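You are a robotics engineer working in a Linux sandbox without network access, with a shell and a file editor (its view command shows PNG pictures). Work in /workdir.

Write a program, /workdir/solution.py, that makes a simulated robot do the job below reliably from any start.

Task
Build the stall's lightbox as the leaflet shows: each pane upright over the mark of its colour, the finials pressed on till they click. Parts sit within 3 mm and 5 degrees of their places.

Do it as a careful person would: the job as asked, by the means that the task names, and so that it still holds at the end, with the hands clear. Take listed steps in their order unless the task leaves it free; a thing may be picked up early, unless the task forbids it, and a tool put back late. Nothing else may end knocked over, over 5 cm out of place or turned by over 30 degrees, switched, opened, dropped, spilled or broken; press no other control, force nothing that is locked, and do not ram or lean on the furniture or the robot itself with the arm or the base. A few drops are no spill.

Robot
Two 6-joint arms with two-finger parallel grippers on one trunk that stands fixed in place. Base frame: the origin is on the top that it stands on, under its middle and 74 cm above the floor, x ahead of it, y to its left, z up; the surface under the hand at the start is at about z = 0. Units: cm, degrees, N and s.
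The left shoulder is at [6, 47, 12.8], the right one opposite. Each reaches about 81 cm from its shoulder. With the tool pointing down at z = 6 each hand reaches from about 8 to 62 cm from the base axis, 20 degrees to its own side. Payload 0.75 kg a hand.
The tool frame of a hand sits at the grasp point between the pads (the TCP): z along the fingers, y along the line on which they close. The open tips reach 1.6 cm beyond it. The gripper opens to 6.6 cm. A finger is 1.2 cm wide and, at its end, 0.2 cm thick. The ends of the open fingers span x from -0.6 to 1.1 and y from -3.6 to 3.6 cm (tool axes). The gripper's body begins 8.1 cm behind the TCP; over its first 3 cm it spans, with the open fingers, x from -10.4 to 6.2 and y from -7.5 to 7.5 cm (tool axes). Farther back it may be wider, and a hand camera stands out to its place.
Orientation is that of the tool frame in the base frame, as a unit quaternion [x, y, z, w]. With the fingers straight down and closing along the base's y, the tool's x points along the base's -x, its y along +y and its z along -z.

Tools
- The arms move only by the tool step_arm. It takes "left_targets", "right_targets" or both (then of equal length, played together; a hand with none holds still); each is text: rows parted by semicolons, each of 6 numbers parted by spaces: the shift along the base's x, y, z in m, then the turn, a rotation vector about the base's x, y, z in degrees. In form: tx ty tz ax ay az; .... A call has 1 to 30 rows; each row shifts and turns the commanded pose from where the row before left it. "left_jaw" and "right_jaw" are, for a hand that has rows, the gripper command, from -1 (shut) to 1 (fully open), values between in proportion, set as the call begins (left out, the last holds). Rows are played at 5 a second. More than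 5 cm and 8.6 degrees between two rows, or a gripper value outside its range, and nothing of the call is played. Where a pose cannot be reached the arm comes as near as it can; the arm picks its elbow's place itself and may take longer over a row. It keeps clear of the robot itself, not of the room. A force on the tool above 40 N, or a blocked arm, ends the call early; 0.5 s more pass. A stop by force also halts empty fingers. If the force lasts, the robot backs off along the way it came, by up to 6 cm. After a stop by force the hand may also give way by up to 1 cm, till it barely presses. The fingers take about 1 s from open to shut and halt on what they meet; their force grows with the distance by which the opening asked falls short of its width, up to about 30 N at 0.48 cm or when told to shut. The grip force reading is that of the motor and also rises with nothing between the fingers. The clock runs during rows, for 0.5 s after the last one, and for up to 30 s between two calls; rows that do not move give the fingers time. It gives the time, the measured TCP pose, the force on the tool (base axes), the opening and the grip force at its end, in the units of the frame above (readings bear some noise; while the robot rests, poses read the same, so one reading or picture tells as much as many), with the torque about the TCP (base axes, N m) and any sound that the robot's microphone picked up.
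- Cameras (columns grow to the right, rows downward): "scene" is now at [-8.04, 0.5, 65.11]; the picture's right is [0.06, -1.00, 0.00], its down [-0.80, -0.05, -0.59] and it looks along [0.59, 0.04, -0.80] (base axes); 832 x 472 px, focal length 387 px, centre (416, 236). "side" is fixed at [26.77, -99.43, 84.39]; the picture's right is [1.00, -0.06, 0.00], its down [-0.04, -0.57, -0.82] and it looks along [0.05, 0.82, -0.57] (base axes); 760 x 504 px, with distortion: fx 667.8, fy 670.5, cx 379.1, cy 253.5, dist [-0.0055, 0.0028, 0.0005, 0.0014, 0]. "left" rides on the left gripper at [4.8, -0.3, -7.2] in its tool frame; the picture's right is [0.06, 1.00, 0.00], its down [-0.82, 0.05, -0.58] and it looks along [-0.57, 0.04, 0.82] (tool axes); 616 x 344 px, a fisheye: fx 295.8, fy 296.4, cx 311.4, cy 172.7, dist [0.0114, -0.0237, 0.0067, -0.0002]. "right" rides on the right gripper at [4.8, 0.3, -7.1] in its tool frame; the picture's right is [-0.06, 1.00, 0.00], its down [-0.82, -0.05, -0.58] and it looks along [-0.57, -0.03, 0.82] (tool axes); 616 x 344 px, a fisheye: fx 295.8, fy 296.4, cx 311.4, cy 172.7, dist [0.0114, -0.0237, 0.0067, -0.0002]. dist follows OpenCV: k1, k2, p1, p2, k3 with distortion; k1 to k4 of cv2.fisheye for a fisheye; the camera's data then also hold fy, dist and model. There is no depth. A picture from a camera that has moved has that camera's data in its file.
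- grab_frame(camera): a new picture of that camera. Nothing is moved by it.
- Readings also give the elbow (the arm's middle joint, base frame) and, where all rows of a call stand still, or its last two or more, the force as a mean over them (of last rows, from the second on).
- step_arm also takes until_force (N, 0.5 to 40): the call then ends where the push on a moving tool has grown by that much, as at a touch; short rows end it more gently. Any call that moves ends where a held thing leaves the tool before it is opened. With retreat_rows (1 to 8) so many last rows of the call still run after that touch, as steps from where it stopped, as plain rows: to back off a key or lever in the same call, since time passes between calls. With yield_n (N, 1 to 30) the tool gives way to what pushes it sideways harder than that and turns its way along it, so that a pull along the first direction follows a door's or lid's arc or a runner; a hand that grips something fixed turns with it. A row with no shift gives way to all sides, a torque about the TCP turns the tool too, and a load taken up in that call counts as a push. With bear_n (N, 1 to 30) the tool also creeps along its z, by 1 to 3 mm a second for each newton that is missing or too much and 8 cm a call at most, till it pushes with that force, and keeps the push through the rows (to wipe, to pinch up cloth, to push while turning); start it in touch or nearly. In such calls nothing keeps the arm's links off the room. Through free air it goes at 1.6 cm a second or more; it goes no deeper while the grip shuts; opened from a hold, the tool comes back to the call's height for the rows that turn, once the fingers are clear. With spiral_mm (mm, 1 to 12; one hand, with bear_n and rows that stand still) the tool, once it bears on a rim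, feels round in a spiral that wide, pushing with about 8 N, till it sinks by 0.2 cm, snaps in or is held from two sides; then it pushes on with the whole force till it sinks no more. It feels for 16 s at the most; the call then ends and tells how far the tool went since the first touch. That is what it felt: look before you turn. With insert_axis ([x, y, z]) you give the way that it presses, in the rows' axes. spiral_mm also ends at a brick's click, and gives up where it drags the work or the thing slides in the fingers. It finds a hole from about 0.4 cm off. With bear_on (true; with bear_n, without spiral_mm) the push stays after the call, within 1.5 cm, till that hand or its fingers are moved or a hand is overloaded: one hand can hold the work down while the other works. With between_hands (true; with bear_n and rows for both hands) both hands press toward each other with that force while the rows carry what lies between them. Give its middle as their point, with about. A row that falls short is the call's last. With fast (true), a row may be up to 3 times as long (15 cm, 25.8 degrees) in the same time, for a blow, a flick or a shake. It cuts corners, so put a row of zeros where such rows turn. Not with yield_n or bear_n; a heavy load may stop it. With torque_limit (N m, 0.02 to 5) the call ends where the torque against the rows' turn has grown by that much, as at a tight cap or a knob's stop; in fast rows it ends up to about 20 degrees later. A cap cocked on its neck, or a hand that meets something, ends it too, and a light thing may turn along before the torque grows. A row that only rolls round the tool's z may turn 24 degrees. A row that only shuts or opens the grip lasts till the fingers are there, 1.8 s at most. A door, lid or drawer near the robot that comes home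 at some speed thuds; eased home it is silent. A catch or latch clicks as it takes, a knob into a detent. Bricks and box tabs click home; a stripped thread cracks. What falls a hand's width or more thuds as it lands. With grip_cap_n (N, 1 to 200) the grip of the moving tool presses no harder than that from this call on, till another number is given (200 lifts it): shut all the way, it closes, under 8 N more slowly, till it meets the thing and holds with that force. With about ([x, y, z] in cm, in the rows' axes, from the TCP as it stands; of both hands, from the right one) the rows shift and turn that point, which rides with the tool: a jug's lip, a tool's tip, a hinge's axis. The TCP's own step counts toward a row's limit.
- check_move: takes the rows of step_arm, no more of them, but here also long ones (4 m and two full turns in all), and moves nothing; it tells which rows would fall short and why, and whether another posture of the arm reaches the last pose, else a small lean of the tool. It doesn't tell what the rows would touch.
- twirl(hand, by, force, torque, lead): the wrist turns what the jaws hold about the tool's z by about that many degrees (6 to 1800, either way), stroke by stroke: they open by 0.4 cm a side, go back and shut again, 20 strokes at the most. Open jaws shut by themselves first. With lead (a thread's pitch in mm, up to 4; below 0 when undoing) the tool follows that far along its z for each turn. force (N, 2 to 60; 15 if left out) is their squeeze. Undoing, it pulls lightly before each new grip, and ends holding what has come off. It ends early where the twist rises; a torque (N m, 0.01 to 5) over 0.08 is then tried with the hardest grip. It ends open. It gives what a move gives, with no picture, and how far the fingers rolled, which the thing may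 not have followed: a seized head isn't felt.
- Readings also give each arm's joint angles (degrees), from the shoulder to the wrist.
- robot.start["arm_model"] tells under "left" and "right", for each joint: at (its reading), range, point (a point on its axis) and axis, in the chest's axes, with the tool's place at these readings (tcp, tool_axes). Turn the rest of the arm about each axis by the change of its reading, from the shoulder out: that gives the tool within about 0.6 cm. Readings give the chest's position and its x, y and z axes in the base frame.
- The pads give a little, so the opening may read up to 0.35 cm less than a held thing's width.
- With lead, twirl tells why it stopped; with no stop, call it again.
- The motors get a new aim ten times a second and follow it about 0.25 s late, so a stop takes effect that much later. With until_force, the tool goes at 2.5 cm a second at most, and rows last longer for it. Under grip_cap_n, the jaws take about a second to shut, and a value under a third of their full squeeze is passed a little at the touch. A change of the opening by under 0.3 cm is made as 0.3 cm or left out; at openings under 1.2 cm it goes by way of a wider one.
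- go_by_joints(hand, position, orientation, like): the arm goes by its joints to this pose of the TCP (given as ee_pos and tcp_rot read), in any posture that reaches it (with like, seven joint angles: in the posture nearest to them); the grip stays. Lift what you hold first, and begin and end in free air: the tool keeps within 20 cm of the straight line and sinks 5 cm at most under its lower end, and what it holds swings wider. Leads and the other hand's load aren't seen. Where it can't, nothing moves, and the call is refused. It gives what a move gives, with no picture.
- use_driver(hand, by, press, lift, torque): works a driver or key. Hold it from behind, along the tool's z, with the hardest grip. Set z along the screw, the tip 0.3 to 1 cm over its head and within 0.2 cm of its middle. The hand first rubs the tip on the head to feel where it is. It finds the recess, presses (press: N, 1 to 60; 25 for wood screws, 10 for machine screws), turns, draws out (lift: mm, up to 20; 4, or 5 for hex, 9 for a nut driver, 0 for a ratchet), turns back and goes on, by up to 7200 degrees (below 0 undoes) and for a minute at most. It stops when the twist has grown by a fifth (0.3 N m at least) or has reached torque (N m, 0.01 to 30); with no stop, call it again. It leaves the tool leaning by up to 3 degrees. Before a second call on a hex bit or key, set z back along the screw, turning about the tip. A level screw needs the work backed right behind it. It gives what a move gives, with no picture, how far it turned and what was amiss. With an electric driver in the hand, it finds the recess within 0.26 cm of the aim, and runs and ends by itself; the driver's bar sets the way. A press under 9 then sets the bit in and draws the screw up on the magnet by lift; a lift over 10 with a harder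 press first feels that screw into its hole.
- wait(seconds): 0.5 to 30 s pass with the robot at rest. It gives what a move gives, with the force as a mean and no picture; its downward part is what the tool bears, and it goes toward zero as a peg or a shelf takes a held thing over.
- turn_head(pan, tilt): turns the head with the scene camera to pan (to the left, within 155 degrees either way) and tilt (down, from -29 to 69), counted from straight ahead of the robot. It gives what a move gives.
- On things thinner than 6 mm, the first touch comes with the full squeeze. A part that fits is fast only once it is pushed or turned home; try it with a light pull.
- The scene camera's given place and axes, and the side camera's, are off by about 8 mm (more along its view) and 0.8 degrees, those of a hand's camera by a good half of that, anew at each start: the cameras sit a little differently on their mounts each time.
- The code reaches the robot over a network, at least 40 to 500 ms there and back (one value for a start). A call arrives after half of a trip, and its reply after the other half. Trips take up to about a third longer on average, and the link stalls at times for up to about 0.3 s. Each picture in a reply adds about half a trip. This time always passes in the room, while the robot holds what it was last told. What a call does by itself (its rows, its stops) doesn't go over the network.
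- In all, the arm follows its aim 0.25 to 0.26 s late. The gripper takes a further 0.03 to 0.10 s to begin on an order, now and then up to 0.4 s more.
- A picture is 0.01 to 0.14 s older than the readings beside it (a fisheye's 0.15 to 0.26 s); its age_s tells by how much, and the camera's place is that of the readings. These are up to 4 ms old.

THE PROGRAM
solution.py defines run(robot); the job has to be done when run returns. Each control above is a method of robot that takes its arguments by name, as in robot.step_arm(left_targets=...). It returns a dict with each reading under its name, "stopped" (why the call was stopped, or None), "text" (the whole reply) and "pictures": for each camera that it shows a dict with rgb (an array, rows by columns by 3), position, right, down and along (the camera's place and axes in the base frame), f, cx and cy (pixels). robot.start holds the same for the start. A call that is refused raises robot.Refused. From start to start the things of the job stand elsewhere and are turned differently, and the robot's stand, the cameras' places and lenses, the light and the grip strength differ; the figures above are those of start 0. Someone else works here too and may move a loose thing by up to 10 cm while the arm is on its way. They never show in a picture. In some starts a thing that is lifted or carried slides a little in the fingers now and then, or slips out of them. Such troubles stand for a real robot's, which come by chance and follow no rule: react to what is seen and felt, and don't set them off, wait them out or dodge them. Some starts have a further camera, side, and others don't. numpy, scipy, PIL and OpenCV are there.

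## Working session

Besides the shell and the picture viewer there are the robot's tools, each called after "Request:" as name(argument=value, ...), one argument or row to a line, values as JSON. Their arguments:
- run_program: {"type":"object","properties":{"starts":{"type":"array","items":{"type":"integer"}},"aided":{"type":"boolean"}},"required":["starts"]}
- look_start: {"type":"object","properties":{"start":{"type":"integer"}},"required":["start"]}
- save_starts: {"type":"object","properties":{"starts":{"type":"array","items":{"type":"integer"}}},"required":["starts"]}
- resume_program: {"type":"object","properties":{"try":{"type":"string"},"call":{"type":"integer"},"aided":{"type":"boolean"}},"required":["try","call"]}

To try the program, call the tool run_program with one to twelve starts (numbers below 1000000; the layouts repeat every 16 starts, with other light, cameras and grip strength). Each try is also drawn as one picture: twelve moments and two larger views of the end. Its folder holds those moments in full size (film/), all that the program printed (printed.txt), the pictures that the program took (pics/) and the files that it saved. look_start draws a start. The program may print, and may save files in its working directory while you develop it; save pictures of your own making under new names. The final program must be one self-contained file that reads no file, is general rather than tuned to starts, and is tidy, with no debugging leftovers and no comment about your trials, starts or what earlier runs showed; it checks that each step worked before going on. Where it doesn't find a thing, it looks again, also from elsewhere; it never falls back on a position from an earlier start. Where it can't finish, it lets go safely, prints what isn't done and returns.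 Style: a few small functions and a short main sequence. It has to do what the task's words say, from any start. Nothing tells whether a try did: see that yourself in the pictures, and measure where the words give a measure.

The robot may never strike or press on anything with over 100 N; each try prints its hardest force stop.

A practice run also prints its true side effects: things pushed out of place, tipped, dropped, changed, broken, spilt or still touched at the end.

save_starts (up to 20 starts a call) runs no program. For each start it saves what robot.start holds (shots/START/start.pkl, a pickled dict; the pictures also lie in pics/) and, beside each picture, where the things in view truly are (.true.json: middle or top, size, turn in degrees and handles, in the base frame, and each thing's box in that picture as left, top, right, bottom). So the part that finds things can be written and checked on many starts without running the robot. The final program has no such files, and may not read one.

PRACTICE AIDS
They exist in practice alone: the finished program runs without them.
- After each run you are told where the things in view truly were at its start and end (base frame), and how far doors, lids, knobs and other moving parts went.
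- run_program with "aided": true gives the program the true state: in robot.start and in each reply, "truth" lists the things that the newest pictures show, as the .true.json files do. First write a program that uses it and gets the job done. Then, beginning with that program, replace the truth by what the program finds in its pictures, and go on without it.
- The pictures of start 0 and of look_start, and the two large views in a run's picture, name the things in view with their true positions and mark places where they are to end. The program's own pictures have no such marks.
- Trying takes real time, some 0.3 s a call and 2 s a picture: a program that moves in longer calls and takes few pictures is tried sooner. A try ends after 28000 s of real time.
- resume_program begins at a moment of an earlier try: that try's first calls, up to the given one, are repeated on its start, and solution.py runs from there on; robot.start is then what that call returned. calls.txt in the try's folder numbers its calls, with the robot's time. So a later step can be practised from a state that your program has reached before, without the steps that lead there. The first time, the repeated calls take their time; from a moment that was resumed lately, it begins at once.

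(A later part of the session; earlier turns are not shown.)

Request:
run_program(
  starts=[83,84,86,88,89,90],
  aided=true,
)

```text
start 83: the program ran to its end; ended at 1045 s after 439 calls; force stops 0; side effects: sl pane pink is still touched; picture: runs/032_start83/film.png
truly, at the start (base frame, cm): green lightbox pane middle [46.5, -30.5, 7.1], turned -90.0 degrees; orange lightbox pane middle [35.0, -30.5, 7.1], turned -90.0 degrees; yellow lightbox pane middle [35.0, -17.0, 7.1], turned -90.0 degrees; pink lightbox pane middle [46.5, -17.0, 7.1], turned -90.0 degrees; grooved post middle [45.3, 35.0, 9.0], turned -180.0 degrees; grooved post middle [45.3, 29.0, 9.0], turned 90.0 degrees; grooved post middle [45.3, 23.0, 9.0], turned -180.0 degrees; grooved post middle [45.3, 17.0, 9.0], turned 90.0 degrees; battery candle middle [18.8, 21.1, 3.4], turned 165.0 degrees; lightbox roof middle [30.8, 31.0, 3.5], turned -90.0 degrees; brass finial middle [26.4, 6.4, 1.6], turned -106.0 degrees; brass finial middle [26.4, -0.3, 1.6], turned -149.0 degrees; brass finial middle [29.6, -33.4, 1.6], turned -76.0 degrees; brass finial middle [25.2, -26.2, 1.6], turned -170.0 degrees; lightbox plinth middle [36.8, 2.0, 2.8], turned -90.0 degrees; lightbox board middle [36.8, 2.0, 1.5], turned -90.0 degrees
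truly, at the end (base frame, cm): green lightbox pane middle [31.3, 2.0, 10.1], turned -90.0 degrees; orange lightbox pane middle [36.7, -3.5, 10.1], turned 180.0 degrees; yellow lightbox pane middle [35.0, -17.0, 7.1], turned -90.0 degrees; pink lightbox pane middle [30.4, 47.4, 24.9], turned 180.0 degrees; grooved post middle [42.3, 7.5, 10.3], turned 180.0 degrees; grooved post middle [31.3, 7.5, 10.3], turned -90.0 degrees; grooved post middle [31.3, -3.5, 10.3], turned 0.0 degrees; grooved post middle [42.3, -3.5, 10.3], turned 90.0 degrees; battery candle middle [36.9, 2.0, 7.2], turned 60.0 degrees; lightbox roof middle [30.8, 31.0, 3.5], turned -90.0 degrees; brass finial middle [26.4, 6.4, 1.6], turned -106.0 degrees; brass finial middle [26.4, -0.3, 1.6], turned -149.0 degrees; brass finial middle [29.7, -33.4, 1.6], turned -76.0 degrees; brass finial middle [25.2, -26.2, 1.6], turned -170.0 degrees; orange t-shirt middle [33.7, -50.8, 3.2], its own corners (two of the hem, then the upper outer ends) [[33.3, -42.9, 0.1], [34.1, -50.1, 0.1], [23.9, -55.7, 0.1], [41.4, -45.3, 0.1]], the middle of its top edge [31.4, -59.2, 0.5], 20% lying open
 in choose/choose #418 [('left', 0.29, 'pink pane'), ('right', 6.56, 'None')]
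Setback: no hand can bring the pink pane to its place.
   in choose/choose #419 [('left', 0.29, 'pink pane'), ('right', 6.56, 'None')]
Setback: no hand can bring the pink pane to its place.
   in choose/choose #420 [('left', 0.29, 'pink pane'), ('right', 6.56, 'None')]
Setback: no hand can bring the pink pane to its place.
   in choose/choose #421 [('left', 0.29, 'pink pane'), ('right', 6.56, 'None')]
Setback: no hand can bring the pink pane to its place.
   in choose/choose #422 [('left', 0.29, 'pink pane'), ('right', 6.56, 'None')]
Setback: no hand can bring the pink pane to its place.
   in choose/choose #423 [('left', 0.29, 'pink pane'), ('right', 6.56, 'None')]
Setback: no hand can bring the pink pane to its place.
   in choose/choose #424 [('left', 0.29, 'pink pane'), ('right', 6.56, 'None')]
Setback: no hand can bring the pink pane to its place.
   in choose/choose #425 [('left', 0.29, 'pink pane'), ('right', 6.56, 'None')]
Setback: no hand can bring the pink pane to its place.
   in choose/choose #426 [('left', 0.29, 'pink pane'), ('right', 6.56, 'None')]
Setback: no hand can bring the pink pane to its place.
   in choose/choose #427 [('left', 0.29, 'pink pane'), ('right', 6.56, 'None')]
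Setback: no hand can bring the pink pane to its place.
   in choose/choose #428 [('left', 0.29, 'pink pane'), ('right', 6.56, 'None')]
Setback: no hand can bring the pink pane to its place.
   in choose/choose #429 [('left', 0.29, 'pink pane'), ('right', 6.56, 'None')]
Setback: no hand can bring the pink pane to its place.
   in choose/choose #430 [('left', 0.29, 'pink pane'), ('right', 6.56, 'None')]
Setback: no hand can bring the pink pane to its place.
   in choose/choose #431 [('left', 0.29, 'pink pane'), ('right', 6.56, 'None')]
Setback: no hand can bring the pink pane to its place.
   in choose/choose #432 [('left', 0.29, 'pink pane'), ('right', 6.56, 'None')]
Setback: no hand can bring the pink pane to its place.
   in choose/choose #433 [('left', 0.29, 'pink pane'), ('right', 6.56, 'None')]
Setback: no hand can bring the pink pane to its place.
   in choose/choose #434 [('left', 0.29, 'pink pane'), ('right', 6.56, 'None')]
Setback: no hand can bring the pink pane to its place.
   in choose/choose #435 [('left', 0.29, 'pink pane'), ('right', 6.56, 'None')]
Setback: no hand can bring the pink pane to its place.
Gave up: a pane could not be put in
END t=1045 real 1891 cpu 111 MB 330

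start 84: the program ran to its end; ended at 2023 s after 866 calls; force stops 0; side effects: none; picture: runs/032_start84/film.png
truly, at the start (base frame, cm): green lightbox pane middle [46.5, -20.5, 7.1], turned -90.0 degrees; orange lightbox pane middle [35.0, -20.5, 7.1], turned -90.0 degrees; yellow lightbox pane middle [35.0, -7.0, 7.1], turned -90.0 degrees; pink lightbox pane middle [46.5, -7.0, 7.1], turned -90.0 degrees; grooved post middle [45.3, 45.0, 9.0], turned 180.0 degrees; grooved post middle [45.3, 39.0, 9.0], turned 90.0 degrees; grooved post middle [45.3, 33.0, 9.0], turned 180.0 degrees; grooved post middle [45.3, 27.0, 9.0], turned 90.0 degrees; battery candle middle [18.5, 10.6, 3.4], turned -64.0 degrees; lightbox roof middle [30.7, 38.8, 3.5], turned 91.0 degrees; brass finial middle [22.9, -0.8, 1.6], turned -179.0 degrees; brass finial middle [18.4, 19.8, 0.8], turned 42.0 degrees; brass finial middle [20.8, -14.7, 1.6], turned 175.0 degrees; brass finial middle [32.1, -24.4, 1.6], turned 172.0 degrees; lightbox plinth middle [36.8, 12.0, 2.8], turned -90.0 degrees; lightbox board middle [36.8, 12.0, 1.5], turned -90.0 degrees
truly, at the end (base frame, cm): green lightbox pane middle [31.3, 11.9, 10.1], turned -90.0 degrees; orange lightbox pane middle [36.9, 6.4, 10.1], turned 0.0 degrees; yellow lightbox pane middle [42.3, 11.9, 10.1], turned -90.0 degrees; pink lightbox pane middle [36.9, 17.4, 10.1], turned 0.0 degrees; grooved post middle [42.3, 17.5, 10.3], turned -180.0 degrees; grooved post middle [42.3, 6.5, 10.3], turned 90.0 degrees; grooved post middle [31.3, 6.5, 10.3], turned 0.0 degrees; grooved post middle [31.3, 17.4, 10.3], turned -90.0 degrees; battery candle middle [36.7, 11.9, 7.2], turned -21.0 degrees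; lightbox roof middle [36.8, 12.0, 19.2], turned 90.0 degrees; brass finial middle [42.3, 17.5, 18.6], turned 15.0 degrees; brass finial middle [42.4, 6.5, 18.6], turned 21.0 degrees; brass finial middle [31.3, 17.3, 18.6], turned 4.0 degrees; brass finial middle [31.2, 6.5, 18.6], turned 88.0 degrees; orange t-shirt middle [33.7, -40.8, 3.2], its own corners (two of the hem, then the upper outer ends) [[33.3, -32.9, 0.1], [34.1, -40.1, 0.1], [23.9, -45.7, 0.1], [41.4, -35.3, 0.1]], the middle of its top edge [31.4, -49.2, 0.5], 20% lying open; lightbox plinth middle [36.8, 12.0, 2.8], turned -90.0 degrees
ilt 89 | est-true [0.16 0.12 0.02] yaw 27.0 tilt 89.0 fit 0.97/61 moved [-0.05 -0.05 -0.01 -0.   -0.05 -0.64]
JOB #771 finial [-13.   -18.     1.65] left    cost 1.8 z 1.6 tilt +50 az -0 early 0 t=1797 cpu 1
 [71] #778 seize finial true [-14.2 -17.3   1.6] yaw -119 tilt 89 | est-true [ 0.24  0.04 -0.02] yaw 173.8 tilt 88.4 fit 0.97/64 moved [-0.02  0.02 -0.02 -0.02  0.01  0.63]
 [72] #790 measure_load finial true [-5.6 -5.8 22. ] yaw 88 tilt 1 | est-true [ 0.09 -0.02 -0.16] yaw 0.2 tilt 0.9 fit 0.69/50 moved [-0.05 -0.05 -0.01 -0.88  0.38 -0.15]
 [73] #797 measure_load finial true [-5.4 -5.4 21.3] yaw 88 tilt 1 | est-true [ 0.01 -0.02 -0.1 ] yaw -0.4 tilt 0.2 fit 0.85/62 moved [ 0.02  0.02  0.06  0.26  0.42 -0.37]
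   #806 t=1880  ['heard: snap']
   pressed left held [-1.   1.2 17.9] True steps 6 moved [-0.   -0.02 -0.16 -0.66 -0.35  0.06] lag [-0.67  1.33  1.28  3.15 -0.53 -0.12] tau [ 0.1  -8.06 -5.39 -2.44  0.56  0.  ]
 [74] #813 release finial true [-5.5 -5.5 18.6] yaw 88 tilt 0 | est-true [ 0.03  0.07 -0.07] yaw -0.2 tilt 0.4 fit 0.59/54 moved [-0.01  0.04  0.01 -0.39  0.03 -0.2 ]
DONE finial (array([-5.5, -5.5, 18.6]), 88.0, 0) t=1892
   in choose/choose/lose #813 [('left', 3.01, 'None'), ('right', 6.61, 'None')]
Setback: the finial cannot be taken.
   found finial None 1.30 finial true [-16.  -26.7   1.6] yaw 175 tilt 89 | est-true [0.18 0.09 0.  ] yaw 179.3 tilt 90.1
JOB #817 finial [-15.95 -27.9    1.6 ] left    cost 1.8 z 1.6 tilt +50 az -90 early 0 t=1903 cpu 1
 [75] #822 seize finial true [-16.  -26.7   1.6] yaw 175 tilt 89 | est-true [0.32 0.   0.03] yaw 23.1 tilt 89.6 fit 0.93/57 moved [ 0.02 -0.05  0.   -0.01 -0.04  0.21]
 [76] #836 measure_load finial true [-5.5  5.  22.5] yaw 4 tilt 1 | est-true [-0.03 -0.07 -0.04] yaw -90.2 tilt 2.1 fit 0.81/63 moved [-0.08  0.03 -0.05 -0.54  0.65  0.15]
 [77] #846 measure_load finial true [-5.4  5.5 21.4] yaw 4 tilt 1 | est-true [-0.02  0.   -0.12] yaw -89.9 tilt 1.0 fit 0.70/53 moved [-0.01  0.01 -0.08  1.25  1.1  -0.02]
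   #855 t=1989  ['heard: snap']
   pressed left held [ 0.1  0.5 13.3] True steps 3 moved [-0.03 -0.05 -0.17 -0.64 -0.43  0.01] lag [-0.07  0.75  1.59 -2.02 -0.92 -0.67] tau [-0.16 -4.76 -4.63  1.6   0.02  0.  ]
 [78] #863 release finial true [-5.5  5.3 18.6] yaw 4 tilt 1 | est-true [ 0.12  0.14 -0.1 ] yaw -90.1 tilt 0.7 fit 0.49/37 moved [ 0.04 -0.01 -0.05 -0.38  0.69 -0.16]
DONE finial (array([-5.5,  5.3, 18.6]), 4.0, 1) t=2004
The lightbox is built.
END t=2023 real 3557 cpu 142 MB 355

start 86: the program ran to its end; ended at 1630 s after 807 calls; force stops 0; side effects: none; picture: runs/032_start86/film.png
truly, at the start (base frame, cm): green lightbox pane middle [46.5, -25.5, 7.1], turned -90.0 degrees; orange lightbox pane middle [35.0, -25.5, 7.1], turned -90.0 degrees; yellow lightbox pane middle [35.0, -12.0, 7.1], turned -90.0 degrees; pink lightbox pane middle [46.5, -12.0, 7.1], turned -90.0 degrees; grooved post middle [45.3, 40.0, 9.0], turned -180.0 degrees; grooved post middle [45.3, 34.0, 9.0], turned 90.0 degrees; grooved post middle [45.3, 28.0, 9.0], turned -180.0 degrees; grooved post middle [45.3, 22.0, 9.0], turned 90.0 degrees; battery candle middle [23.1, 18.4, 4.2], turned -180.0 degrees; lightbox roof middle [30.8, 36.0, 3.5], turned -90.0 degrees; brass finial middle [18.9, -2.1, 0.8], turned 100.0 degrees; brass finial middle [26.0, 12.6, 1.6], turned -131.0 degrees; brass finial middle [31.3, -31.1, 1.6], turned 62.0 degrees; brass finial middle [21.7, -20.1, 1.6], turned 61.0 degrees; lightbox plinth middle [36.8, 7.0, 2.8], turned -90.0 degrees; lightbox board middle [36.8, 7.0, 1.5], turned -90.0 degrees
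truly, at the end (base frame, cm): green lightbox pane middle [31.3, 7.0, 10.1], turned -90.0 degrees; orange lightbox pane middle [36.9, 1.6, 10.1], turned -180.0 degrees; yellow lightbox pane middle [42.3, 7.0, 10.1], turned -90.0 degrees; pink lightbox pane middle [36.8, 12.5, 10.1], turned 1.0 degrees; grooved post middle [42.3, 12.5, 10.3], turned -180.0 degrees; grooved post middle [31.3, 12.5, 10.3], turned -90.0 degrees; grooved post middle [31.3, 1.5, 10.3], turned 1.0 degrees; grooved post middle [42.3, 1.5, 10.3], turned 90.0 degrees; battery candle middle [36.9, 6.9, 7.2], turned -21.0 degrees; lightbox roof middle [36.8, 7.0, 19.2], turned 90.0 degrees; brass finial middle [31.3, 1.5, 18.6], turned -171.0 degrees; brass finial middle [42.3, 12.5, 18.6], turned -146.0 degrees; brass finial middle [31.3, 12.5, 18.6], turned 1.0 degrees; brass finial middle [42.3, 1.6, 18.6], turned 169.0 degrees; orange t-shirt middle [33.7, -45.8, 3.2], its own corners (two of the hem, then the upper outer ends) [[33.3, -37.9, 0.1], [34.1, -45.1, 0.1], [23.9, -50.7, 0.1], [41.4, -40.3, 0.1]], the middle of its top edge [31.4, -54.2, 0.5], 20% lying open
-0.64]
DONE finial (array([ 5.5,  5.5, 18.6]), -146.0, 0) t=1385
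JOB #692 finial [-19.    -9.33   0.78] right    cost 3.3 z 1.0 tilt +80 az 100 early 0 t=1385 cpu 2
 [66] #697 seize finial true [-17.9  -9.1   0.8] yaw 100 tilt 89 | est-true [ 0.09 -0.15  0.01] yaw 12.1 tilt 88.1 fit 0.84/59 moved [-0.02  0.03 -0.03  0.02 -0.03 -0.37]
 [67] #712 measure_load finial true [-5.8 -5.5 22.6] yaw -172 tilt 3 | est-true [-0.03 -0.07 -0.09] yaw 99.3 tilt 3.4 fit 0.85/70 moved [-0.05 -0.04 -0.04 -1.06 -0.63  0.34]
 [68] #720 measure_load finial true [-5.4 -5.6 21.3] yaw -172 tilt 0 | est-true [ 0.05  0.04 -0.13] yaw 98.8 tilt 0.4 fit 0.73/58 moved [-0.04 -0.12 -0.   -2.41  0.06 -0.85]
   #732 t=1466  ['heard: snap']
   pressed right held [ 0.4  1.  15.2] True steps 6 moved [-0.03  0.07 -0.31  0.74 -0.39  0.24] lag [-0.67  2.86  0.87 -1.13  1.47 -1.91] tau [ 0.07 -7.74 -5.58  2.07  1.8   0.  ]
 [69] #740 release finial true [-5.5 -5.4 18.6] yaw -171 tilt 0 | est-true [ 0.01  0.02 -0.05] yaw 99.9 tilt 0.6 fit 0.72/75 moved [-0.03  0.08  0.    0.01 -0.61 -0.17]
DONE finial (array([-5.5, -5.4, 18.6]), -171.0, 0) t=1482
JOB #740 finial [ -6.53 -37.31   1.69] right  setdown  cost 4.4 z 1.0 tilt -30 az 120 early 0 t=1482 cpu 2
 [70] #744 seize finial true [ -5.6 -38.1   1.6] yaw 62 tilt 89 | est-true [0.34 0.07 0.02] yaw -11.9 tilt 88.6 fit 0.95/61 moved [-0.1   0.12 -0.03 -0.17 -0.38 -0.81]
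JOB #757 finial [-13.   -24.     1.65] left    cost 1.8 z 1.6 tilt +50 az -90 early 0 t=1520 cpu 1
 [71] #763 seize finial true [-13.9 -23.1   1.6] yaw -150 tilt 89 | est-true [-0.22  0.22 -0.15] yaw 137.8 tilt 88.2 fit 0.94/60 moved [ 0.13  0.12 -0.07 -0.01  0.04 -0.34]
 [72] #778 measure_load finial true [-5.3  5.5 22.3] yaw 1 tilt 3 | est-true [ 0.09 -0.05 -0.04] yaw -89.3 tilt 3.0 fit 0.69/56 moved [0.09 0.04 0.   1.4  0.33 0.4 ]
 [73] #786 measure_load finial true [-5.6  5.4 21.3] yaw 0 tilt 1 | est-true [ 0.16  0.09 -0.13] yaw -90.3 tilt 1.4 fit 0.66/52 moved [ 0.    0.02 -0.07 -0.58  1.07 -0.17]
   #796 t=1601  ['heard: snap']
   pressed left held [ 0.5  1.  13.8] True steps 4 moved [-0.05 -0.04 -0.17 -0.5  -0.33 -0.11] lag [-0.15  1.95  1.53  1.46  0.25 -3.4 ] tau [-0.4  -5.54 -5.12  1.41 -0.33  0.  ]
 [74] #804 release finial true [-5.5  5.5 18.6] yaw 1 tilt 0 | est-true [ 0.05 -0.06 -0.05] yaw -90.1 tilt 0.6 fit 0.60/61 moved [ 0.   -0.    0.   -0.37 -0.36 -0.02]
DONE finial (array([-5.5,  5.5, 18.6]), 1.0, 0) t=1614
The lightbox is built.
END t=1630 real 3041 cpu 131 MB 351

start 88: the program ran to its end; ended at 1604 s after 811 calls; force stops 0; side effects: none; picture: runs/032_start88/film.png
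truly, at the start (base frame, cm): green lightbox pane middle [46.5, -30.5, 7.1], turned -90.0 degrees; orange lightbox pane middle [35.0, -30.5, 7.1], turned -90.0 degrees; yellow lightbox pane middle [35.0, -17.0, 7.1], turned -90.0 degrees; pink lightbox pane middle [46.5, -17.0, 7.1], turned -90.0 degrees; grooved post middle [45.3, 35.0, 9.0], turned -180.0 degrees; grooved post middle [45.3, 29.0, 9.0], turned 90.0 degrees; grooved post middle [45.3, 23.0, 9.0], turned -180.0 degrees; grooved post middle [45.3, 17.0, 9.0], turned 90.0 degrees; battery candle middle [15.7, 11.6, 1.9], turned -88.0 degrees; lightbox roof middle [32.3, 32.8, 3.5], turned -99.0 degrees; brass finial middle [26.5, -20.1, 1.6], turned 96.0 degrees; brass finial middle [19.0, 2.5, 0.8], turned 9.0 degrees; brass finial middle [17.0, -21.5, 0.8], turned -5.0 degrees; brass finial middle [26.9, -35.2, 1.6], turned 46.0 degrees; lightbox plinth middle [36.8, 2.0, 2.8], turned -90.0 degrees; lightbox board middle [36.8, 2.0, 1.5], turned -90.0 degrees
truly, at the end (base frame, cm): green lightbox pane middle [31.3, 2.1, 10.1], turned -90.0 degrees; orange lightbox pane middle [36.9, -3.5, 10.1], turned 180.0 degrees; yellow lightbox pane middle [42.3, 2.0, 10.1], turned -89.0 degrees; pink lightbox pane middle [36.7, 7.5, 10.1], turned 0.0 degrees; grooved post middle [42.3, 7.5, 10.3], turned -179.0 degrees; grooved post middle [31.3, 7.5, 10.3], turned -90.0 degrees; grooved post middle [31.3, -3.5, 10.3], turned 0.0 degrees; grooved post middle [42.3, -3.5, 10.3], turned 90.0 degrees; battery candle middle [36.7, 2.0, 7.2], turned 132.0 degrees; lightbox roof middle [36.8, 2.0, 19.2], turned -180.0 degrees; brass finial middle [42.3, -3.5, 18.6], turned -172.0 degrees; brass finial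 middle [31.3, 7.5, 18.6], turned 76.0 degrees; brass finial middle [42.3, 7.5, 18.6], turned 14.0 degrees; brass finial middle [31.3, -3.5, 18.6], turned -173.0 degrees; orange t-shirt middle [33.7, -50.8, 3.2], its own corners (two of the hem, then the upper outer ends) [[33.3, -42.9, 0.1], [34.1, -50.1, 0.1], [23.9, -55.7, 0.1], [41.4, -45.3, 0.1]], the middle of its top edge [31.4, -59.2, 0.5], 20% lying open
it 0.98/61 moved [ 0.02  0.04 -0.01 -0.17 -0.08  0.31]
JOB #713 finial [-13.   -24.     1.65] right    cost 1.7 z 2.2 tilt -50 az 100 early 0 t=1400 cpu 1
 [69] #717 seize finial true [-13.7 -23.    1.6] yaw -150 tilt 89 | est-true [-0.04  0.16  0.04] yaw 87.7 tilt 88.9 fit 0.97/63 moved [-0.08  0.05 -0.01  0.04  0.02  0.08]
 [70] #730 measure_load finial true [-5.6 -5.4 22.9] yaw -172 tilt 2 | est-true [ 0.02 -0.   -0.11] yaw 101.0 tilt 1.4 fit 0.67/52 moved [ 0.04  0.06 -0.04 -0.2  -0.    0.09]
 [71] #736 measure_load finial true [-5.4 -5.5 21.3] yaw -173 tilt 0 | est-true [-0.    0.07 -0.1 ] yaw 99.5 tilt 1.4 fit 0.65/52 moved [-0.01  0.05  0.   -0.89 -1.11 -0.07]
   #745 t=1461  ['heard: snap']
   pressed right held [-0.4 -0.7 15.2] True steps 5 moved [ 0.05  0.08 -0.32  0.68 -0.42 -0.22] lag [ 0.41  1.09  2.22 -1.74 -1.77 -0.11] tau [ 0.01 -7.46 -5.51  1.83 -0.13  0.  ]
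 [72] #752 release finial true [-5.5 -5.5 18.6] yaw -173 tilt 0 | est-true [ 0.08  0.02 -0.08] yaw 100.0 tilt 0.5 fit 0.69/60 moved [ 0.01 -0.02 -0.03  0.    0.46  0.03]
DONE finial (array([-5.5, -5.5, 18.6]), -173.0, 0) t=1473
JOB #752 finial [-17.8    1.72   0.9 ] left  setdown  cost 4.8 z 1.2 tilt +10 az 150 early 0 t=1473 cpu 3
 [73] #756 seize finial true [-17.8   0.5   0.8] yaw 9 tilt 90 | est-true [-0.04 -0.29 -0.02] yaw 28.8 tilt 90.4 fit 0.98/60 moved [-0.05 -0.02 -0.   -0.   -0.07 -0.01]
JOB #768 finial [-13.    24.     1.65] left    cost 1.6 z 1.6 tilt +50 az -90 early 0 t=1508 cpu 1
 [74] #773 seize finial true [-12.3  25.3   1.6] yaw 150 tilt 90 | est-true [-0.04 -0.18 -0.12] yaw 2.4 tilt 89.1 fit 0.95/54 moved [ 0.11  0.03 -0.04 -0.21 -0.01 -0.78]
 [75] #786 measure_load finial true [-5.5  5.8 22.7] yaw 77 tilt 3 | est-true [ 0.08 -0.   -0.05] yaw -88.6 tilt 2.7 fit 0.64/49 moved [ 0.01  0.01  0.03  0.67 -0.39  0.4 ]
 [76] #794 measure_load finial true [-5.4  5.5 21.2] yaw 76 tilt 1 | est-true [ 0.07 -0.08 -0.12] yaw -89.6 tilt 2.1 fit 0.63/49 moved [-0.01  0.02 -0.02  1.18  2.13  0.21]
   #801 t=1577  ['heard: snap']
   pressed left held [-0.3  0.3 13.5] True steps 4 moved [-0.02 -0.06 -0.17 -0.53  0.1   0.23] lag [-0.59  1.89  1.74  2.04  0.53 -3.92] tau [ 0.05 -6.08 -5.09  1.42 -0.19  0.  ]
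 [77] #808 release finial true [-5.5  5.5 18.6] yaw 76 tilt 0 | est-true [ 0.03  0.05 -0.08] yaw -90.0 tilt 0.9 fit 0.58/40 moved [-0.    0.06 -0.01 -0.86 -0.2  -0.03]
DONE finial (array([-5.5,  5.5, 18.6]), 76.0, 0) t=1589
The lightbox is built.
END t=1604 real 2958 cpu 137 MB 351

start 89: the program ran to its end; ended at 1886 s after 943 calls; force stops 0; side effects: none; picture: runs/032_start89/film.png
truly, at the start (base frame, cm): green lightbox pane middle [46.5, -35.5, 7.1], turned -90.0 degrees; orange lightbox pane middle [35.0, -35.5, 7.1], turned -90.0 degrees; yellow lightbox pane middle [35.0, -22.0, 7.1], turned -90.0 degrees; pink lightbox pane middle [46.5, -22.0, 7.1], turned -90.0 degrees; grooved post middle [45.3, 30.0, 9.0], turned 180.0 degrees; grooved post middle [45.3, 24.0, 9.0], turned 90.0 degrees; grooved post middle [45.3, 18.0, 9.0], turned 180.0 degrees; grooved post middle [45.3, 12.0, 9.0], turned 90.0 degrees; battery candle middle [18.9, -5.2, 3.7], turned -60.0 degrees; lightbox roof middle [32.7, 34.4, 3.5], turned -116.0 degrees; brass finial middle [28.5, -14.7, 1.6], turned -139.0 degrees; brass finial middle [19.2, -23.4, 0.8], turned -123.0 degrees; brass finial middle [29.8, -33.1, 1.6], turned -13.0 degrees; brass finial middle [22.9, -28.9, 1.6], turned 164.0 degrees; lightbox plinth middle [36.8, -3.0, 2.8], turned -90.0 degrees; lightbox board middle [36.8, -3.0, 1.5], turned -90.0 degrees
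truly, at the end (base frame, cm): green lightbox pane middle [31.3, -2.9, 10.1], turned -90.0 degrees; orange lightbox pane middle [36.8, -8.4, 10.1], turned 179.0 degrees; yellow lightbox pane middle [42.4, -3.1, 10.1], turned -90.0 degrees; pink lightbox pane middle [36.9, 2.5, 10.1], turned 180.0 degrees; grooved post middle [42.3, -8.5, 10.3], turned 89.0 degrees; grooved post middle [42.3, 2.5, 10.3], turned -179.0 degrees; grooved post middle [31.3, 2.6, 10.3], turned -90.0 degrees; grooved post middle [31.3, -8.5, 10.3], turned 0.0 degrees; battery candle middle [36.9, -3.1, 7.2], turned -179.0 degrees; lightbox roof middle [36.8, -3.0, 19.2], turned 180.0 degrees; brass finial middle [31.3, -8.5, 18.6], turned -171.0 degrees; brass finial middle [31.3, 2.6, 18.6], turned 99.0 degrees; brass finial middle [42.4, -8.6, 18.6], turned 175.0 degrees; brass finial middle [42.3, 2.5, 18.6], turned 2.0 degrees; orange t-shirt middle [33.7, -55.8, 3.2], its own corners (two of the hem, then the upper outer ends) [[33.3, -47.9, 0.1], [34.1, -55.1, 0.1], [23.9, -60.7, 0.1], [41.4, -50.3, 0.1]], the middle of its top edge [31.4, -64.2, 0.5], 20% lying open
6  0.02 -0.11] yaw 99.8 tilt 2.9 fit 0.62/48 moved [-0.03 -0.01 -0.02 -1.19  0.29 -0.47]
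 [83] #856 measure_load finial true [-5.6 -5.5 21.1] yaw -170 tilt 1 | est-true [ 0.1  -0.01 -0.12] yaw 100.5 tilt 1.3 fit 0.78/58 moved [ 0.05 -0.05  0.01 -1.09 -1.1   0.25]
   #864 t=1720  ['heard: snap']
   pressed right held [ 0.1  0.  15. ] True steps 4 moved [ 0.    0.01 -0.17  0.63 -0.14 -0.09] lag [ 0.26  1.23  0.82 -0.88 -0.59 -0.7 ] tau [-0.04 -6.52 -5.29  1.96  0.08  0.  ]
 [84] #871 release finial true [-5.5 -5.4 18.6] yaw -171 tilt 0 | est-true [ 0.1  -0.13 -0.13] yaw 100.3 tilt 1.6 fit 0.61/41 moved [ 0.04 -0.03 -0.12  1.16  1.22  0.3 ]
DONE finial (array([-5.5, -5.4, 18.6]), -171.0, 0) t=1732
JOB #871 finial [-16.27 -21.11   0.83] right  setdown  cost 4.7 z 1.5 tilt -0 az 163 early 0 t=1732 cpu 2
 [85] #876 seize finial true [-17.6 -20.4   0.8] yaw -123 tilt 89 | est-true [ 0.31 -0.1   0.01] yaw 149.2 tilt 88.9 fit 0.96/65 moved [-0.01 -0.02 -0.03 -0.    0.02  0.  ]
JOB #888 finial [-13.   -24.     1.65] right    cost 1.7 z 1.6 tilt +50 az 10 early 0 t=1770 cpu 1
 [86] #893 seize finial true [-14.3 -23.6   1.6] yaw -94 tilt 89 | est-true [ 0.35 -0.1   0.  ] yaw -74.2 tilt 90.3 fit 0.94/59 moved [ 0.06  0.02  0.01 -0.06 -0.04  0.88]
   in fetch/pick/seize #893 [('left', 6.6, 'None'), ('right', 6.6, 'None')]
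Setback: the finial is not quite where it seemed to be.
JOB #893 finial [-12.65 -23.75   1.61] right    cost 1.8 z 1.6 tilt +50 az 10 early 0 t=1783 cpu 1
 [87] #897 seize finial true [-14.3 -23.6   1.6] yaw -94 tilt 89 | est-true [ 0.35 -0.11  0.06] yaw 120.8 tilt 89.1 fit 0.95/61 moved [ 0.08 -0.02  0.02  0.   -0.07  0.51]
 [88] #912 measure_load finial true [-5.4  5.1 22.3] yaw 99 tilt 2 | est-true [ 0.07 -0.02 -0.14] yaw 9.6 tilt 2.0 fit 0.77/63 moved [-0.   -0.    0.07  2.13  0.11  0.11]
 [89] #919 measure_load finial true [-5.4  5.4 21.2] yaw 99 tilt 2 | est-true [-0.02  0.03 -0.09] yaw 10.2 tilt 1.0 fit 0.64/49 moved [-0.03  0.    0.1   0.02  0.88  0.15]
   #933 t=1862  ['heard: snap']
   pressed right held [ 0.1 -1.2 19.8] True steps 8 moved [ 0.05  0.01 -0.32  0.12 -0.23 -0.18] lag [-0.1   2.18  1.22  1.94 -0.73  0.31] tau [ -0.35 -10.62  -6.61  -2.88   0.07   0.  ]
 [90] #940 release finial true [-5.5  5.6 18.6] yaw 99 tilt 0 | est-true [-0.01 -0.1  -0.11] yaw 10.5 tilt 1.2 fit 0.62/50 moved [-0.03  0.06  0.    1.02 -0.32  0.53]
DONE finial (array([-5.5,  5.6, 18.6]), 99.0, 0) t=1872
The lightbox is built.
END t=1886 real 3500 cpu 139 MB 346

start 90: the program crashed; ended at 614 s after 295 calls; force stops 0; side effects: none; picture: runs/032_start90/film.png
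truly, at the start (base frame, cm): green lightbox pane middle [46.5, -30.5, 7.1], turned -90.0 degrees; orange lightbox pane middle [35.0, -30.5, 7.1], turned -90.0 degrees; yellow lightbox pane middle [35.0, -17.0, 7.1], turned -90.0 degrees; pink lightbox pane middle [46.5, -17.0, 7.1], turned -90.0 degrees; grooved post middle [45.3, 35.0, 9.0], turned 180.0 degrees; grooved post middle [45.3, 29.0, 9.0], turned 90.0 degrees; grooved post middle [45.3, 23.0, 9.0], turned 180.0 degrees; grooved post middle [45.3, 17.0, 9.0], turned 90.0 degrees; battery candle middle [18.4, -0.9, 3.7], turned 77.0 degrees; lightbox roof middle [30.8, 36.5, 3.5], turned -118.0 degrees; brass finial middle [26.5, -1.5, 1.6], turned 149.0 degrees; brass finial middle [26.6, 3.4, 1.6], turned 26.0 degrees; brass finial middle [26.5, -36.2, 1.6], turned 149.0 degrees; brass finial middle [16.3, -24.7, 0.8], turned -101.0 degrees; lightbox plinth middle [36.8, 2.0, 2.8], turned -90.0 degrees; lightbox board middle [36.8, 2.0, 1.5], turned -90.0 degrees
truly, at the end (base frame, cm): green lightbox pane middle [46.5, -30.5, 7.1], turned -90.0 degrees; orange lightbox pane middle [35.0, -30.5, 7.1], turned -90.0 degrees; yellow lightbox pane middle [35.0, -17.0, 7.1], turned -90.0 degrees; pink lightbox pane middle [46.5, -17.0, 7.1], turned -90.0 degrees; grooved post middle [42.3, 7.5, 10.3], turned -179.0 degrees; grooved post middle [31.3, -3.5, 10.3], turned 0.0 degrees; grooved post middle [42.3, -3.5, 10.3], turned 91.0 degrees; grooved post middle [31.3, 7.5, 10.3], turned -1.0 degrees; battery candle middle [36.7, 2.1, 7.2], turned 159.0 degrees; lightbox roof middle [30.8, 36.5, 3.5], turned -118.0 degrees; brass finial middle [26.5, -1.5, 1.6], turned 149.0 degrees; brass finial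 middle [26.6, 3.4, 1.6], turned 26.0 degrees; brass finial middle [26.5, -36.2, 1.6], turned 149.0 degrees; brass finial middle [16.3, -24.7, 0.8], turned -101.0 degrees; lightbox plinth middle [36.8, 2.0, 2.8], turned -90.0 degrees; lightbox board middle [36.8, 2.0, 1.5], turned -90.0 degrees
] #257 seize post true [ 8.5 15.   9. ] yaw 90 tilt 0 | est-true [ 0.01 -0.   -0.16] yaw -6.0 tilt 0.8 fit 0.76/196 moved [-0.17 -0.02  0.02 -0.94  0.04  6.86]
 [23] #272 measure_load post true [-5.5  5.6 14.1] yaw 0 tilt 2 | est-true [0.07 0.03 0.07] yaw -89.9 tilt 1.9 fit 0.57/188 moved [ 0.04  0.02 -0.02  0.31 -0.89  0.45]
 [24] #278 measure_load post true [-5.6  5.5 12.2] yaw 0 tilt 0 | est-true [0.11 0.06 0.08] yaw -89.5 tilt 0.4 fit 0.46/156 moved [-0.01 -0.02 -0.01 -0.28  0.15  0.53]
 [25] #286 measure_load post true [-5.5  5.5 11. ] yaw -1 tilt 0 | est-true [ 0.06  0.04 -0.1 ] yaw -90.0 tilt 0.9 fit 0.50/153 moved [-0.03 -0.09 -0.08 -0.57  0.24  0.48]
 [26] #295 release post true [-5.5  5.5 10.3] yaw -1 tilt 0 | est-true [ 0.08 -0.05 -0.04] yaw -90.1 tilt 0.1 fit 0.72/278 moved [ 0.02  0.01 -0.07  0.01 -0.11 -0.07]
   in put_in/put_in/release #295 [('left', 3.1, 'None'), ('right', 6.6, 'None')]
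Setback: the grooves of the post face the wrong way.
Traceback (most recent call last):
  File "solution.py", line 2072, in run
    fill(bench,places if places and k==first else step)
    ~~~~^^^^^^^^^^^^^^^^^^^^^^^^^^^^^^^^^^^^^^^^^^^^^^^
  File "solution.py", line 1870, in fill
    take_stock(bench)
    ~~~~~~~~~~^^^^^^^
  File "solution.py", line 2044, in take_stock
    keep(bench,'step',DBG['marks'],DBG['step'],sys._getframe(1).f_locals['places']); _stock(bench)
                                                                                     ~~~~~~^^^^^^^
  File "solution.py", line 1251, in take_stock
    find_grooves(bench, views, post)
    ~~~~~~~~~~~~^^^^^^^^^^^^^^^^^^^^
  File "solution.py", line 2050, in find_grooves
    n=len(views); _grooves(bench,views,post); print('   grooves',len(views)-n,true_near(bench,post) if bench.robot.truth else heading(post.pose[:,0]))
                  ~~~~~~~~^^^^^^^^^^^^^^^^^^
  File "solution.py", line 1223, in find_grooves
    face = faces[np.argmax(faces[:, :3, 0] @ unit(np.array([-20, 0, 40]) - post.pose[:3, 3]) + attempt * bench.random.random(len(faces)))]
                           ~~~~~~~~~~~~~~~~^~~~~~~~~~~~~~~~~~~~~~~~~~~~~~~~~~~~~~~~~~~~~~~~~
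ValueError: matmul: Input operand 1 has a mismatch in its core dimension 0, with gufunc signature (n?,k),(k,m?)->(n?,m?) (size 3 is different from 4)
```

```bash
cd /workdir; grep -n "" runs/032_start83/printed.txt | sed -n '50,84p' | cut -c1-230; echo; grep -v "measure_load" runs/032_start90/printed.txt | head -50 | cut -c1-200; ls runs/032_start90/k*
```

```text
50: [22] #246 measure_load post true [-5.6  5.8 15.2] yaw -90 tilt 2 | est-true [0.14 0.14 0.05] yaw -89.6 tilt 0.7 fit 0.72/168 moved [-0.04 -0.17 -0.05 -0.95  0.31  0.22]
51: [23] #252 measure_load post true [-5.5  5.3 12.4] yaw -90 tilt 1 | est-true [ 0.04  0.14 -0.01] yaw -89.7 tilt 0.3 fit 0.55/156 moved [-0.02  0.05 -0.02  0.51  0.04  0.34]
52: [24] #261 measure_load post true [-5.6  5.4 11. ] yaw -90 tilt 1 | est-true [0.13 0.1  0.09] yaw -90.3 tilt 0.6 fit 0.51/134 moved [-0.01 -0.05 -0.02  0.15  0.02  0.2 ]
53: [25] #270 release post true [-5.5  5.5 10.3] yaw -90 tilt 0 | est-true [ 0.04  0.03 -0.02] yaw -90.0 tilt 0.8 fit 0.74/238 moved [-0.03 -0.05 -0.03 -0.79  0.22 -0.  ]
54:DONE post (array([-5.5,  5.5, 10.3]), -90.0, 0) t=630
55:JOB #270 green pane [  9.73 -32.34   0.81] right    cost 3.1 z 10.0 tilt +30 az 90 early 0 t=630 cpu 5
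56: [26] #275 seize green pane true [  9.7 -32.5   7.1] yaw -90 tilt 2 | est-true [ 0.11  0.18 -0.08] yaw -0.0 tilt 0.8 fit 0.98/190 moved [ 0.05  0.16 -0.02  0.18 -0.26  0.01]
57: [27] #287 measure_load green pane true [-5.2 -0.3 27. ] yaw -91 tilt 2 | est-true [ 0.17 -0.07  0.01] yaw -0.9 tilt 1.9 fit 0.91/181 moved [ 0.01  0.03 -0.16  0.38  0.06 -0.36]
58: [28] #295 measure_load green pane true [-5.8 -0.3 22.7] yaw -90 tilt 1 | est-true [ 0.07 -0.12  0.03] yaw -0.6 tilt 1.2 fit 0.85/198 moved [-0.05  0.01  0.01  0.12 -0.06 -0.23]
59: [29] #303 measure_load green pane true [-5.6 -0.1 22.9] yaw -89 tilt 0 | est-true [0.17 0.   0.02] yaw 0.4 tilt 0.2 fit 0.85/193 moved [ 0.    0.08 -0.08  0.46 -0.08  0.04]
60: [30] #310 measure_load green pane true [-5.7 -0.1 21.8] yaw -90 tilt 0 | est-true [ 0.24 -0.02  0.  ] yaw -0.4 tilt 0.5 fit 0.89/187 moved [ 0.08  0.07 -0.01  0.06 -0.07 -0.3 ]
61:   splay 0.34
62: [31] #331 release green pane true [-5.5 -0.1 10.1] yaw -90 tilt 0 | est-true [0.09 0.11 0.04] yaw -0.3 tilt 0.8 fit 0.89/81 moved [ 0.07  0.01 -0.08  0.02 -0.49 -0.28]
63:DONE green pane (array([-5.5, -0.1, 10.1]), -90.0, 0) t=770
64:JOB #331 orange pane [ -1.39 -32.45   0.81] right    cost 3.8 z 10.0 tilt +30 az -0 early 1 t=770 cpu 3
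65: [32] #336 seize orange pane true [ -1.8 -32.5   7.1] yaw -90 tilt 2 | est-true [ 0.31  0.16 -0.04] yaw 0.1 tilt 0.3 fit 0.97/192 moved [-0.16  0.08  0.01  0.71  1.03  0.41]
66: [33] #348 measure_load orange pane true [ 0.  -5.7 25.8] yaw 179 tilt 2 | est-true [ 0.01 -0.01  0.01] yaw -90.4 tilt 2.0 fit 0.91/195 moved [-0.02  0.06 -0.12  0.08  0.39  0.29]
67: [34] #356 measure_load orange pane true [-0.2 -5.7 22.8] yaw 180 tilt 1 | est-true [-0.01  0.03  0.07] yaw -89.9 tilt 0.6 fit 0.65/161 moved [-0.02  0.1  -0.04  0.16 -0.08  0.09]
68: [35] #365 measure_load orange pane true [-0.1 -5.6 21.9] yaw 180 tilt 0 | est-true [-0.11  0.1   0.08] yaw -89.1 tilt 0.2 fit 0.69/174 moved [-0.08  0.12 -0.08 -0.01 -0.23  1.06]
69:   splay -0.01
70: [36] #386 release orange pane true [-0.1 -5.5 10.1] yaw 180 tilt 0 | est-true [0.11 0.17 0.04] yaw -89.9 tilt 0.5 fit 0.92/59 moved [ 0.    0.06 -0.02 -0.58  0.11  0.07]
71:DONE orange pane (array([-0.1, -5.5, 10.1]), 180.0, 0) t=898
72:JOB #386 pink pane [  9.59 -18.82   0.83] left giver   cost 4.5 z 8.6 tilt +10 az -0 early 0 t=898 cpu 5
73: [37] #390 seize pink pane true [  9.7 -19.    7.1] yaw -90 tilt 2 | est-true [ 0.04  0.12 -0.14] yaw 0.3 tilt 1.8 fit 0.95/167 moved [-0.2   0.13 -0.12  0.46  0.75  0.48]
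74: [38] #400 seize pink pane true [-16.1 -12.5  20.4] yaw -89 tilt 44 | est-true [0.21 0.31 0.21] yaw 0.5 tilt 42.6 fit 0.85/142 moved [ 0.14  0.09 -0.03 -1.41 -0.45  0.42]
75: [39] #415 measure_load pink pane true [ 0.   5.5 24.6] yaw 1 tilt 2 | est-true [-0.01  0.07  0.15] yaw 91.1 tilt 1.7 fit 0.94/230 moved [ 0.04 -0.13 -0.04 -0.95  0.35  0.42]
76:   in put_in/put_in/insert/enter #415 [('left', 0.29, 'pink pane'), ('right', 6.56, 'None')]
77:Setback: the pink pane has shifted in the fingers.
78:   in choose/choose #416 [('left', 0.29, 'pink pane'), ('right', 6.56, 'None')]
79:Setback: no hand can bring the pink pane to its place.
80:   in choose/choose #417 [('left', 0.29, 'pink pane'), ('right', 6.56, 'None')]
81:Setback: no hand can bring the pink pane to its place.
82:   in choose/choose #418 [('left', 0.29, 'pink pane'), ('right', 6.56, 'None')]
83:Setback: no hand can bring the pink pane to its place.
84:   in choose/choose #419 [('left', 0.29, 'pink pane'), ('right', 6.56, 'None')]

('yellow', 'pink', 'green', 'orange') t=44
   found roof None 1.12 roof true [-6.  34.5  3.5] yaw -118 tilt 0 | est-true [-0.02 -0.16  0.15] yaw -118.1 tilt 0.5
   found pane pink 1.09 pink pane true [  9.7 -19.    7.1] yaw -90 tilt 2 | est-true [ 0.29  0.16 -0.02] yaw -0.6 tilt 0.7
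   found pane yellow 1.12 yellow pane true [ -1.8 -19.    7.1] yaw -90 tilt 2 | est-true [ 0.23  0.22 -0.09] yaw 0.3 tilt 1.1
   found pane orange 0.97 orange pane true [ -1.8 -32.5   7.1] yaw -90 tilt 2 | est-true [ 0.24  0.11 -0.11] yaw -0.3 tilt 1.1
   found pane green 1.04 green pane true [  9.7 -32.5   7.1] yaw -90 tilt 2 | est-true [ 0.26  0.1  -0.05] yaw -0.1 tilt 0.7
   found post None 0.98 post true [ 8.5 33.   9. ] yaw 180 tilt 0 | est-true [ 0.31  0.04 -0.15] yaw -179.7 tilt 1.7
   found post None 0.93 post true [ 8.5 27.   9. ] yaw 90 tilt 0 | est-true [ 0.31  0.   -0.14] yaw -176.8 tilt 0.2
   found post None 0.82 post true [ 8.5 21.   9. ] yaw 180 tilt 0 | est-true [ 0.35 -0.09 -0.15] yaw -1.8 tilt 1.8
   found post None 0.93 post true [ 8.5 15.   9. ] yaw 90 tilt 0 | est-true [ 0.2  -0.02 -0.19] yaw 0.5 tilt 0.1
   found finial None 1.19 finial true [-10.2   1.4   1.6] yaw 26 tilt 89 | est-true [ 0.19 -0.04  0.07] yaw -22.2 tilt 89.8
   found finial None 1.04 finial true [-20.5 -26.7   0.8] yaw -101 tilt 89 | est-true [0.25 0.18 0.02] yaw 69.3 tilt 90.2
   found finial None 1.07 finial true [-10.3  -3.5   1.6] yaw 149 tilt 89 | est-true [0.27 0.03 0.03] yaw -141.5 tilt 90.2
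   found finial None 1.15 finial true [-10.3 -38.2   1.6] yaw 149 tilt 89 | est-true [0.14 0.31 0.07] yaw -78.5 tilt 90.5
   found candle None 1.14 candle true [-18.4  -2.9   3.7] yaw 77 tilt 13 | est-true [ 0.21  0.09 -0.37] yaw 0.5 tilt 13.4
   #44 t=107  ["left hand out of reach, approached as far as the arm can: row 14 (row 14: the arm would meet the robot's body; short by 2.2 cm and 6.0 degrees)"]
   grooves 2 post true [ 8.5 33.   9. ] yaw 180 tilt 0 | est-true [ 0.12 -0.11 -0.2 ] yaw 179.3 tilt 0.0
   grooves 2 post true [ 8.5 27.   9. ] yaw 90 tilt 0 | est-true [ 0.16 -0.05 -0.19] yaw 79.0 tilt 0.6
   grooves 6 post true [ 8.5 21.   9. ] yaw 180 tilt 0 | est-true [ 0.54  0.4  -0.17] yaw -177.7 tilt 5.4
   grooves 2 post true [ 8.5 15.   9. ] yaw 90 tilt 0 | est-true [ 0.03  0.09 -0.2 ] yaw -15.1 tilt 0.9
JOB #69 candle [-17.41  -2.81   0.07] left    cost 1.5 z 3.2 tilt +10 az -80 early 0 t=179 cpu 3
 [1] #73 seize candle true [-18.4  -2.9   3.7] yaw 77 tilt 13 | est-true [ 0.09 -0.13 -0.22] yaw -1.7 tilt 12.9 fit 0.84/137 moved [-0.04 -0.1   0.14 -0.56  0.55 -2.89]
 [5] #113 release candle true [-0.1  0.1  7.2] yaw 159 tilt 0 | est-true [ 0.06 -0.03 -0.05] yaw 79.9 tilt 0.5 fit 0.88/170 moved [-0.01  0.07 -0.1   0.37 -0.37 -0.13]
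DONE candle (array([-0.1,  0.1,  7.2]), 159.0, 0) t=261
JOB #113 post [ 9.63 21.88  0.81] left    cost 3.2 z 9.5 tilt -50 az -90 early 0 t=261 cpu 1
 [6] #117 seize post true [ 8.5 21.   9. ] yaw 180 tilt 0 | est-true [ 0.6   0.07 -0.1 ] yaw 179.2 tilt 2.6 fit 0.77/161 moved [-0.1  -0.69  0.05 -3.08  1.72 -2.72]
 [11] #168 release post true [ 5.5 -5.5 10.3] yaw 91 tilt 0 | est-true [-0.08  0.   -0.01] yaw 90.3 tilt 0.1 fit 0.83/296 moved [-0.1   0.06  0.04 -0.06  0.12  0.12]
DONE post (array([ 5.5, -5.5, 10.3]), 91.0, 0) t=362
JOB #168 post [ 8.62 32.89  0.75] left    cost 2.7 z 9.4 tilt -10 az -90 early 0 t=362 cpu 0
 [12] #172 seize post true [ 8.5 33.   9. ] yaw 180 tilt 0 | est-true [ 0.04  0.01 -0.25] yaw 179.8 tilt 0.4 fit 0.57/123 moved [-0.02 -0.02 -0.04 -0.41  0.12  0.79]
 [16] #207 release post true [ 5.5  5.5 10.3] yaw -179 tilt 0 | est-true [-0.08 -0.04 -0.02] yaw 179.9 tilt 0.1 fit 0.81/252 moved [-0.06  0.02 -0.05 -0.01  0.22 -0.08]
DONE post (array([ 5.5,  5.5, 10.3]), -179.0, 0) t=433
JOB #207 post [ 8.74 26.93  0.77] left    cost 2.3 z 9.4 tilt -20 az -90 early 0 t=433 cpu 0
 [17] #211 seize post true [ 8.5 27.   9. ] yaw 90 tilt 0 | est-true [ 0.18  0.03 -0.22] yaw 88.0 tilt 0.8 fit 0.68/157 moved [ 0.05 -0.   -0.02 -0.29 -0.18  6.97]
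 [21] #252 release post true [-5.5 -5.5 10.3] yaw 0 tilt 0 | est-true [ 0.05  0.01 -0.01] yaw -0.0 tilt 0.1 fit 0.82/249 moved [-0.04 -0.02 -0.04  0.14  0.05 -0.04]
DONE post (array([-5.5, -5.5, 10.3]), 0.0, 0) t=528
JOB #252 post [ 8.63 15.16  0.75] left    cost 2.3 z 7.4 tilt -30 az -90 early 0 t=528 cpu 0
 [22] #257 seize post true [ 8.5 15.   9. ] yaw 90 tilt 0 | est-true [ 0.01 -0.   -0.16] yaw -6.0 tilt 0.8 fit 0.76/196 moved [-0.17 -0.02  0.02 -0.94  0.04  6.86]
 [26] #295 release post true [-5.5  5.5 10.3] yaw -1 tilt 0 | est-true [ 0.08 -0.05 -0.04] yaw -90.1 tilt 0.1 fit 0.72/278 moved [ 0.02  0.01 -0.07  0.01 -0.11 -0.07]
   in put_in/put_in/release #295 [('left', 3.1, 'None'), ('right', 6.6, 'None')]
Setback: the grooves of the post face the wrong way.
Traceback (most recent call last):
  File "solution.py", line 2072, in run
    fill(bench,places if places and k==first else step)
    ~~~~^^^^^^^^^^^^^^^^^^^^^^^^^^^^^^^^^^^^^^^^^^^^^^^
  File "solution.py", line 1870, in fill
runs/032_start90/k001_step_c22.pkl
runs/032_start90/k002_tour_c43.pkl
runs/032_start90/k003_step_c113.pkl
runs/032_start90/k004_step_c168.pkl
runs/032_start90/k005_step_c207.pkl
runs/032_start90/k006_step_c252.pkl
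runs/032_start90/k007_step_c295.pkl
```

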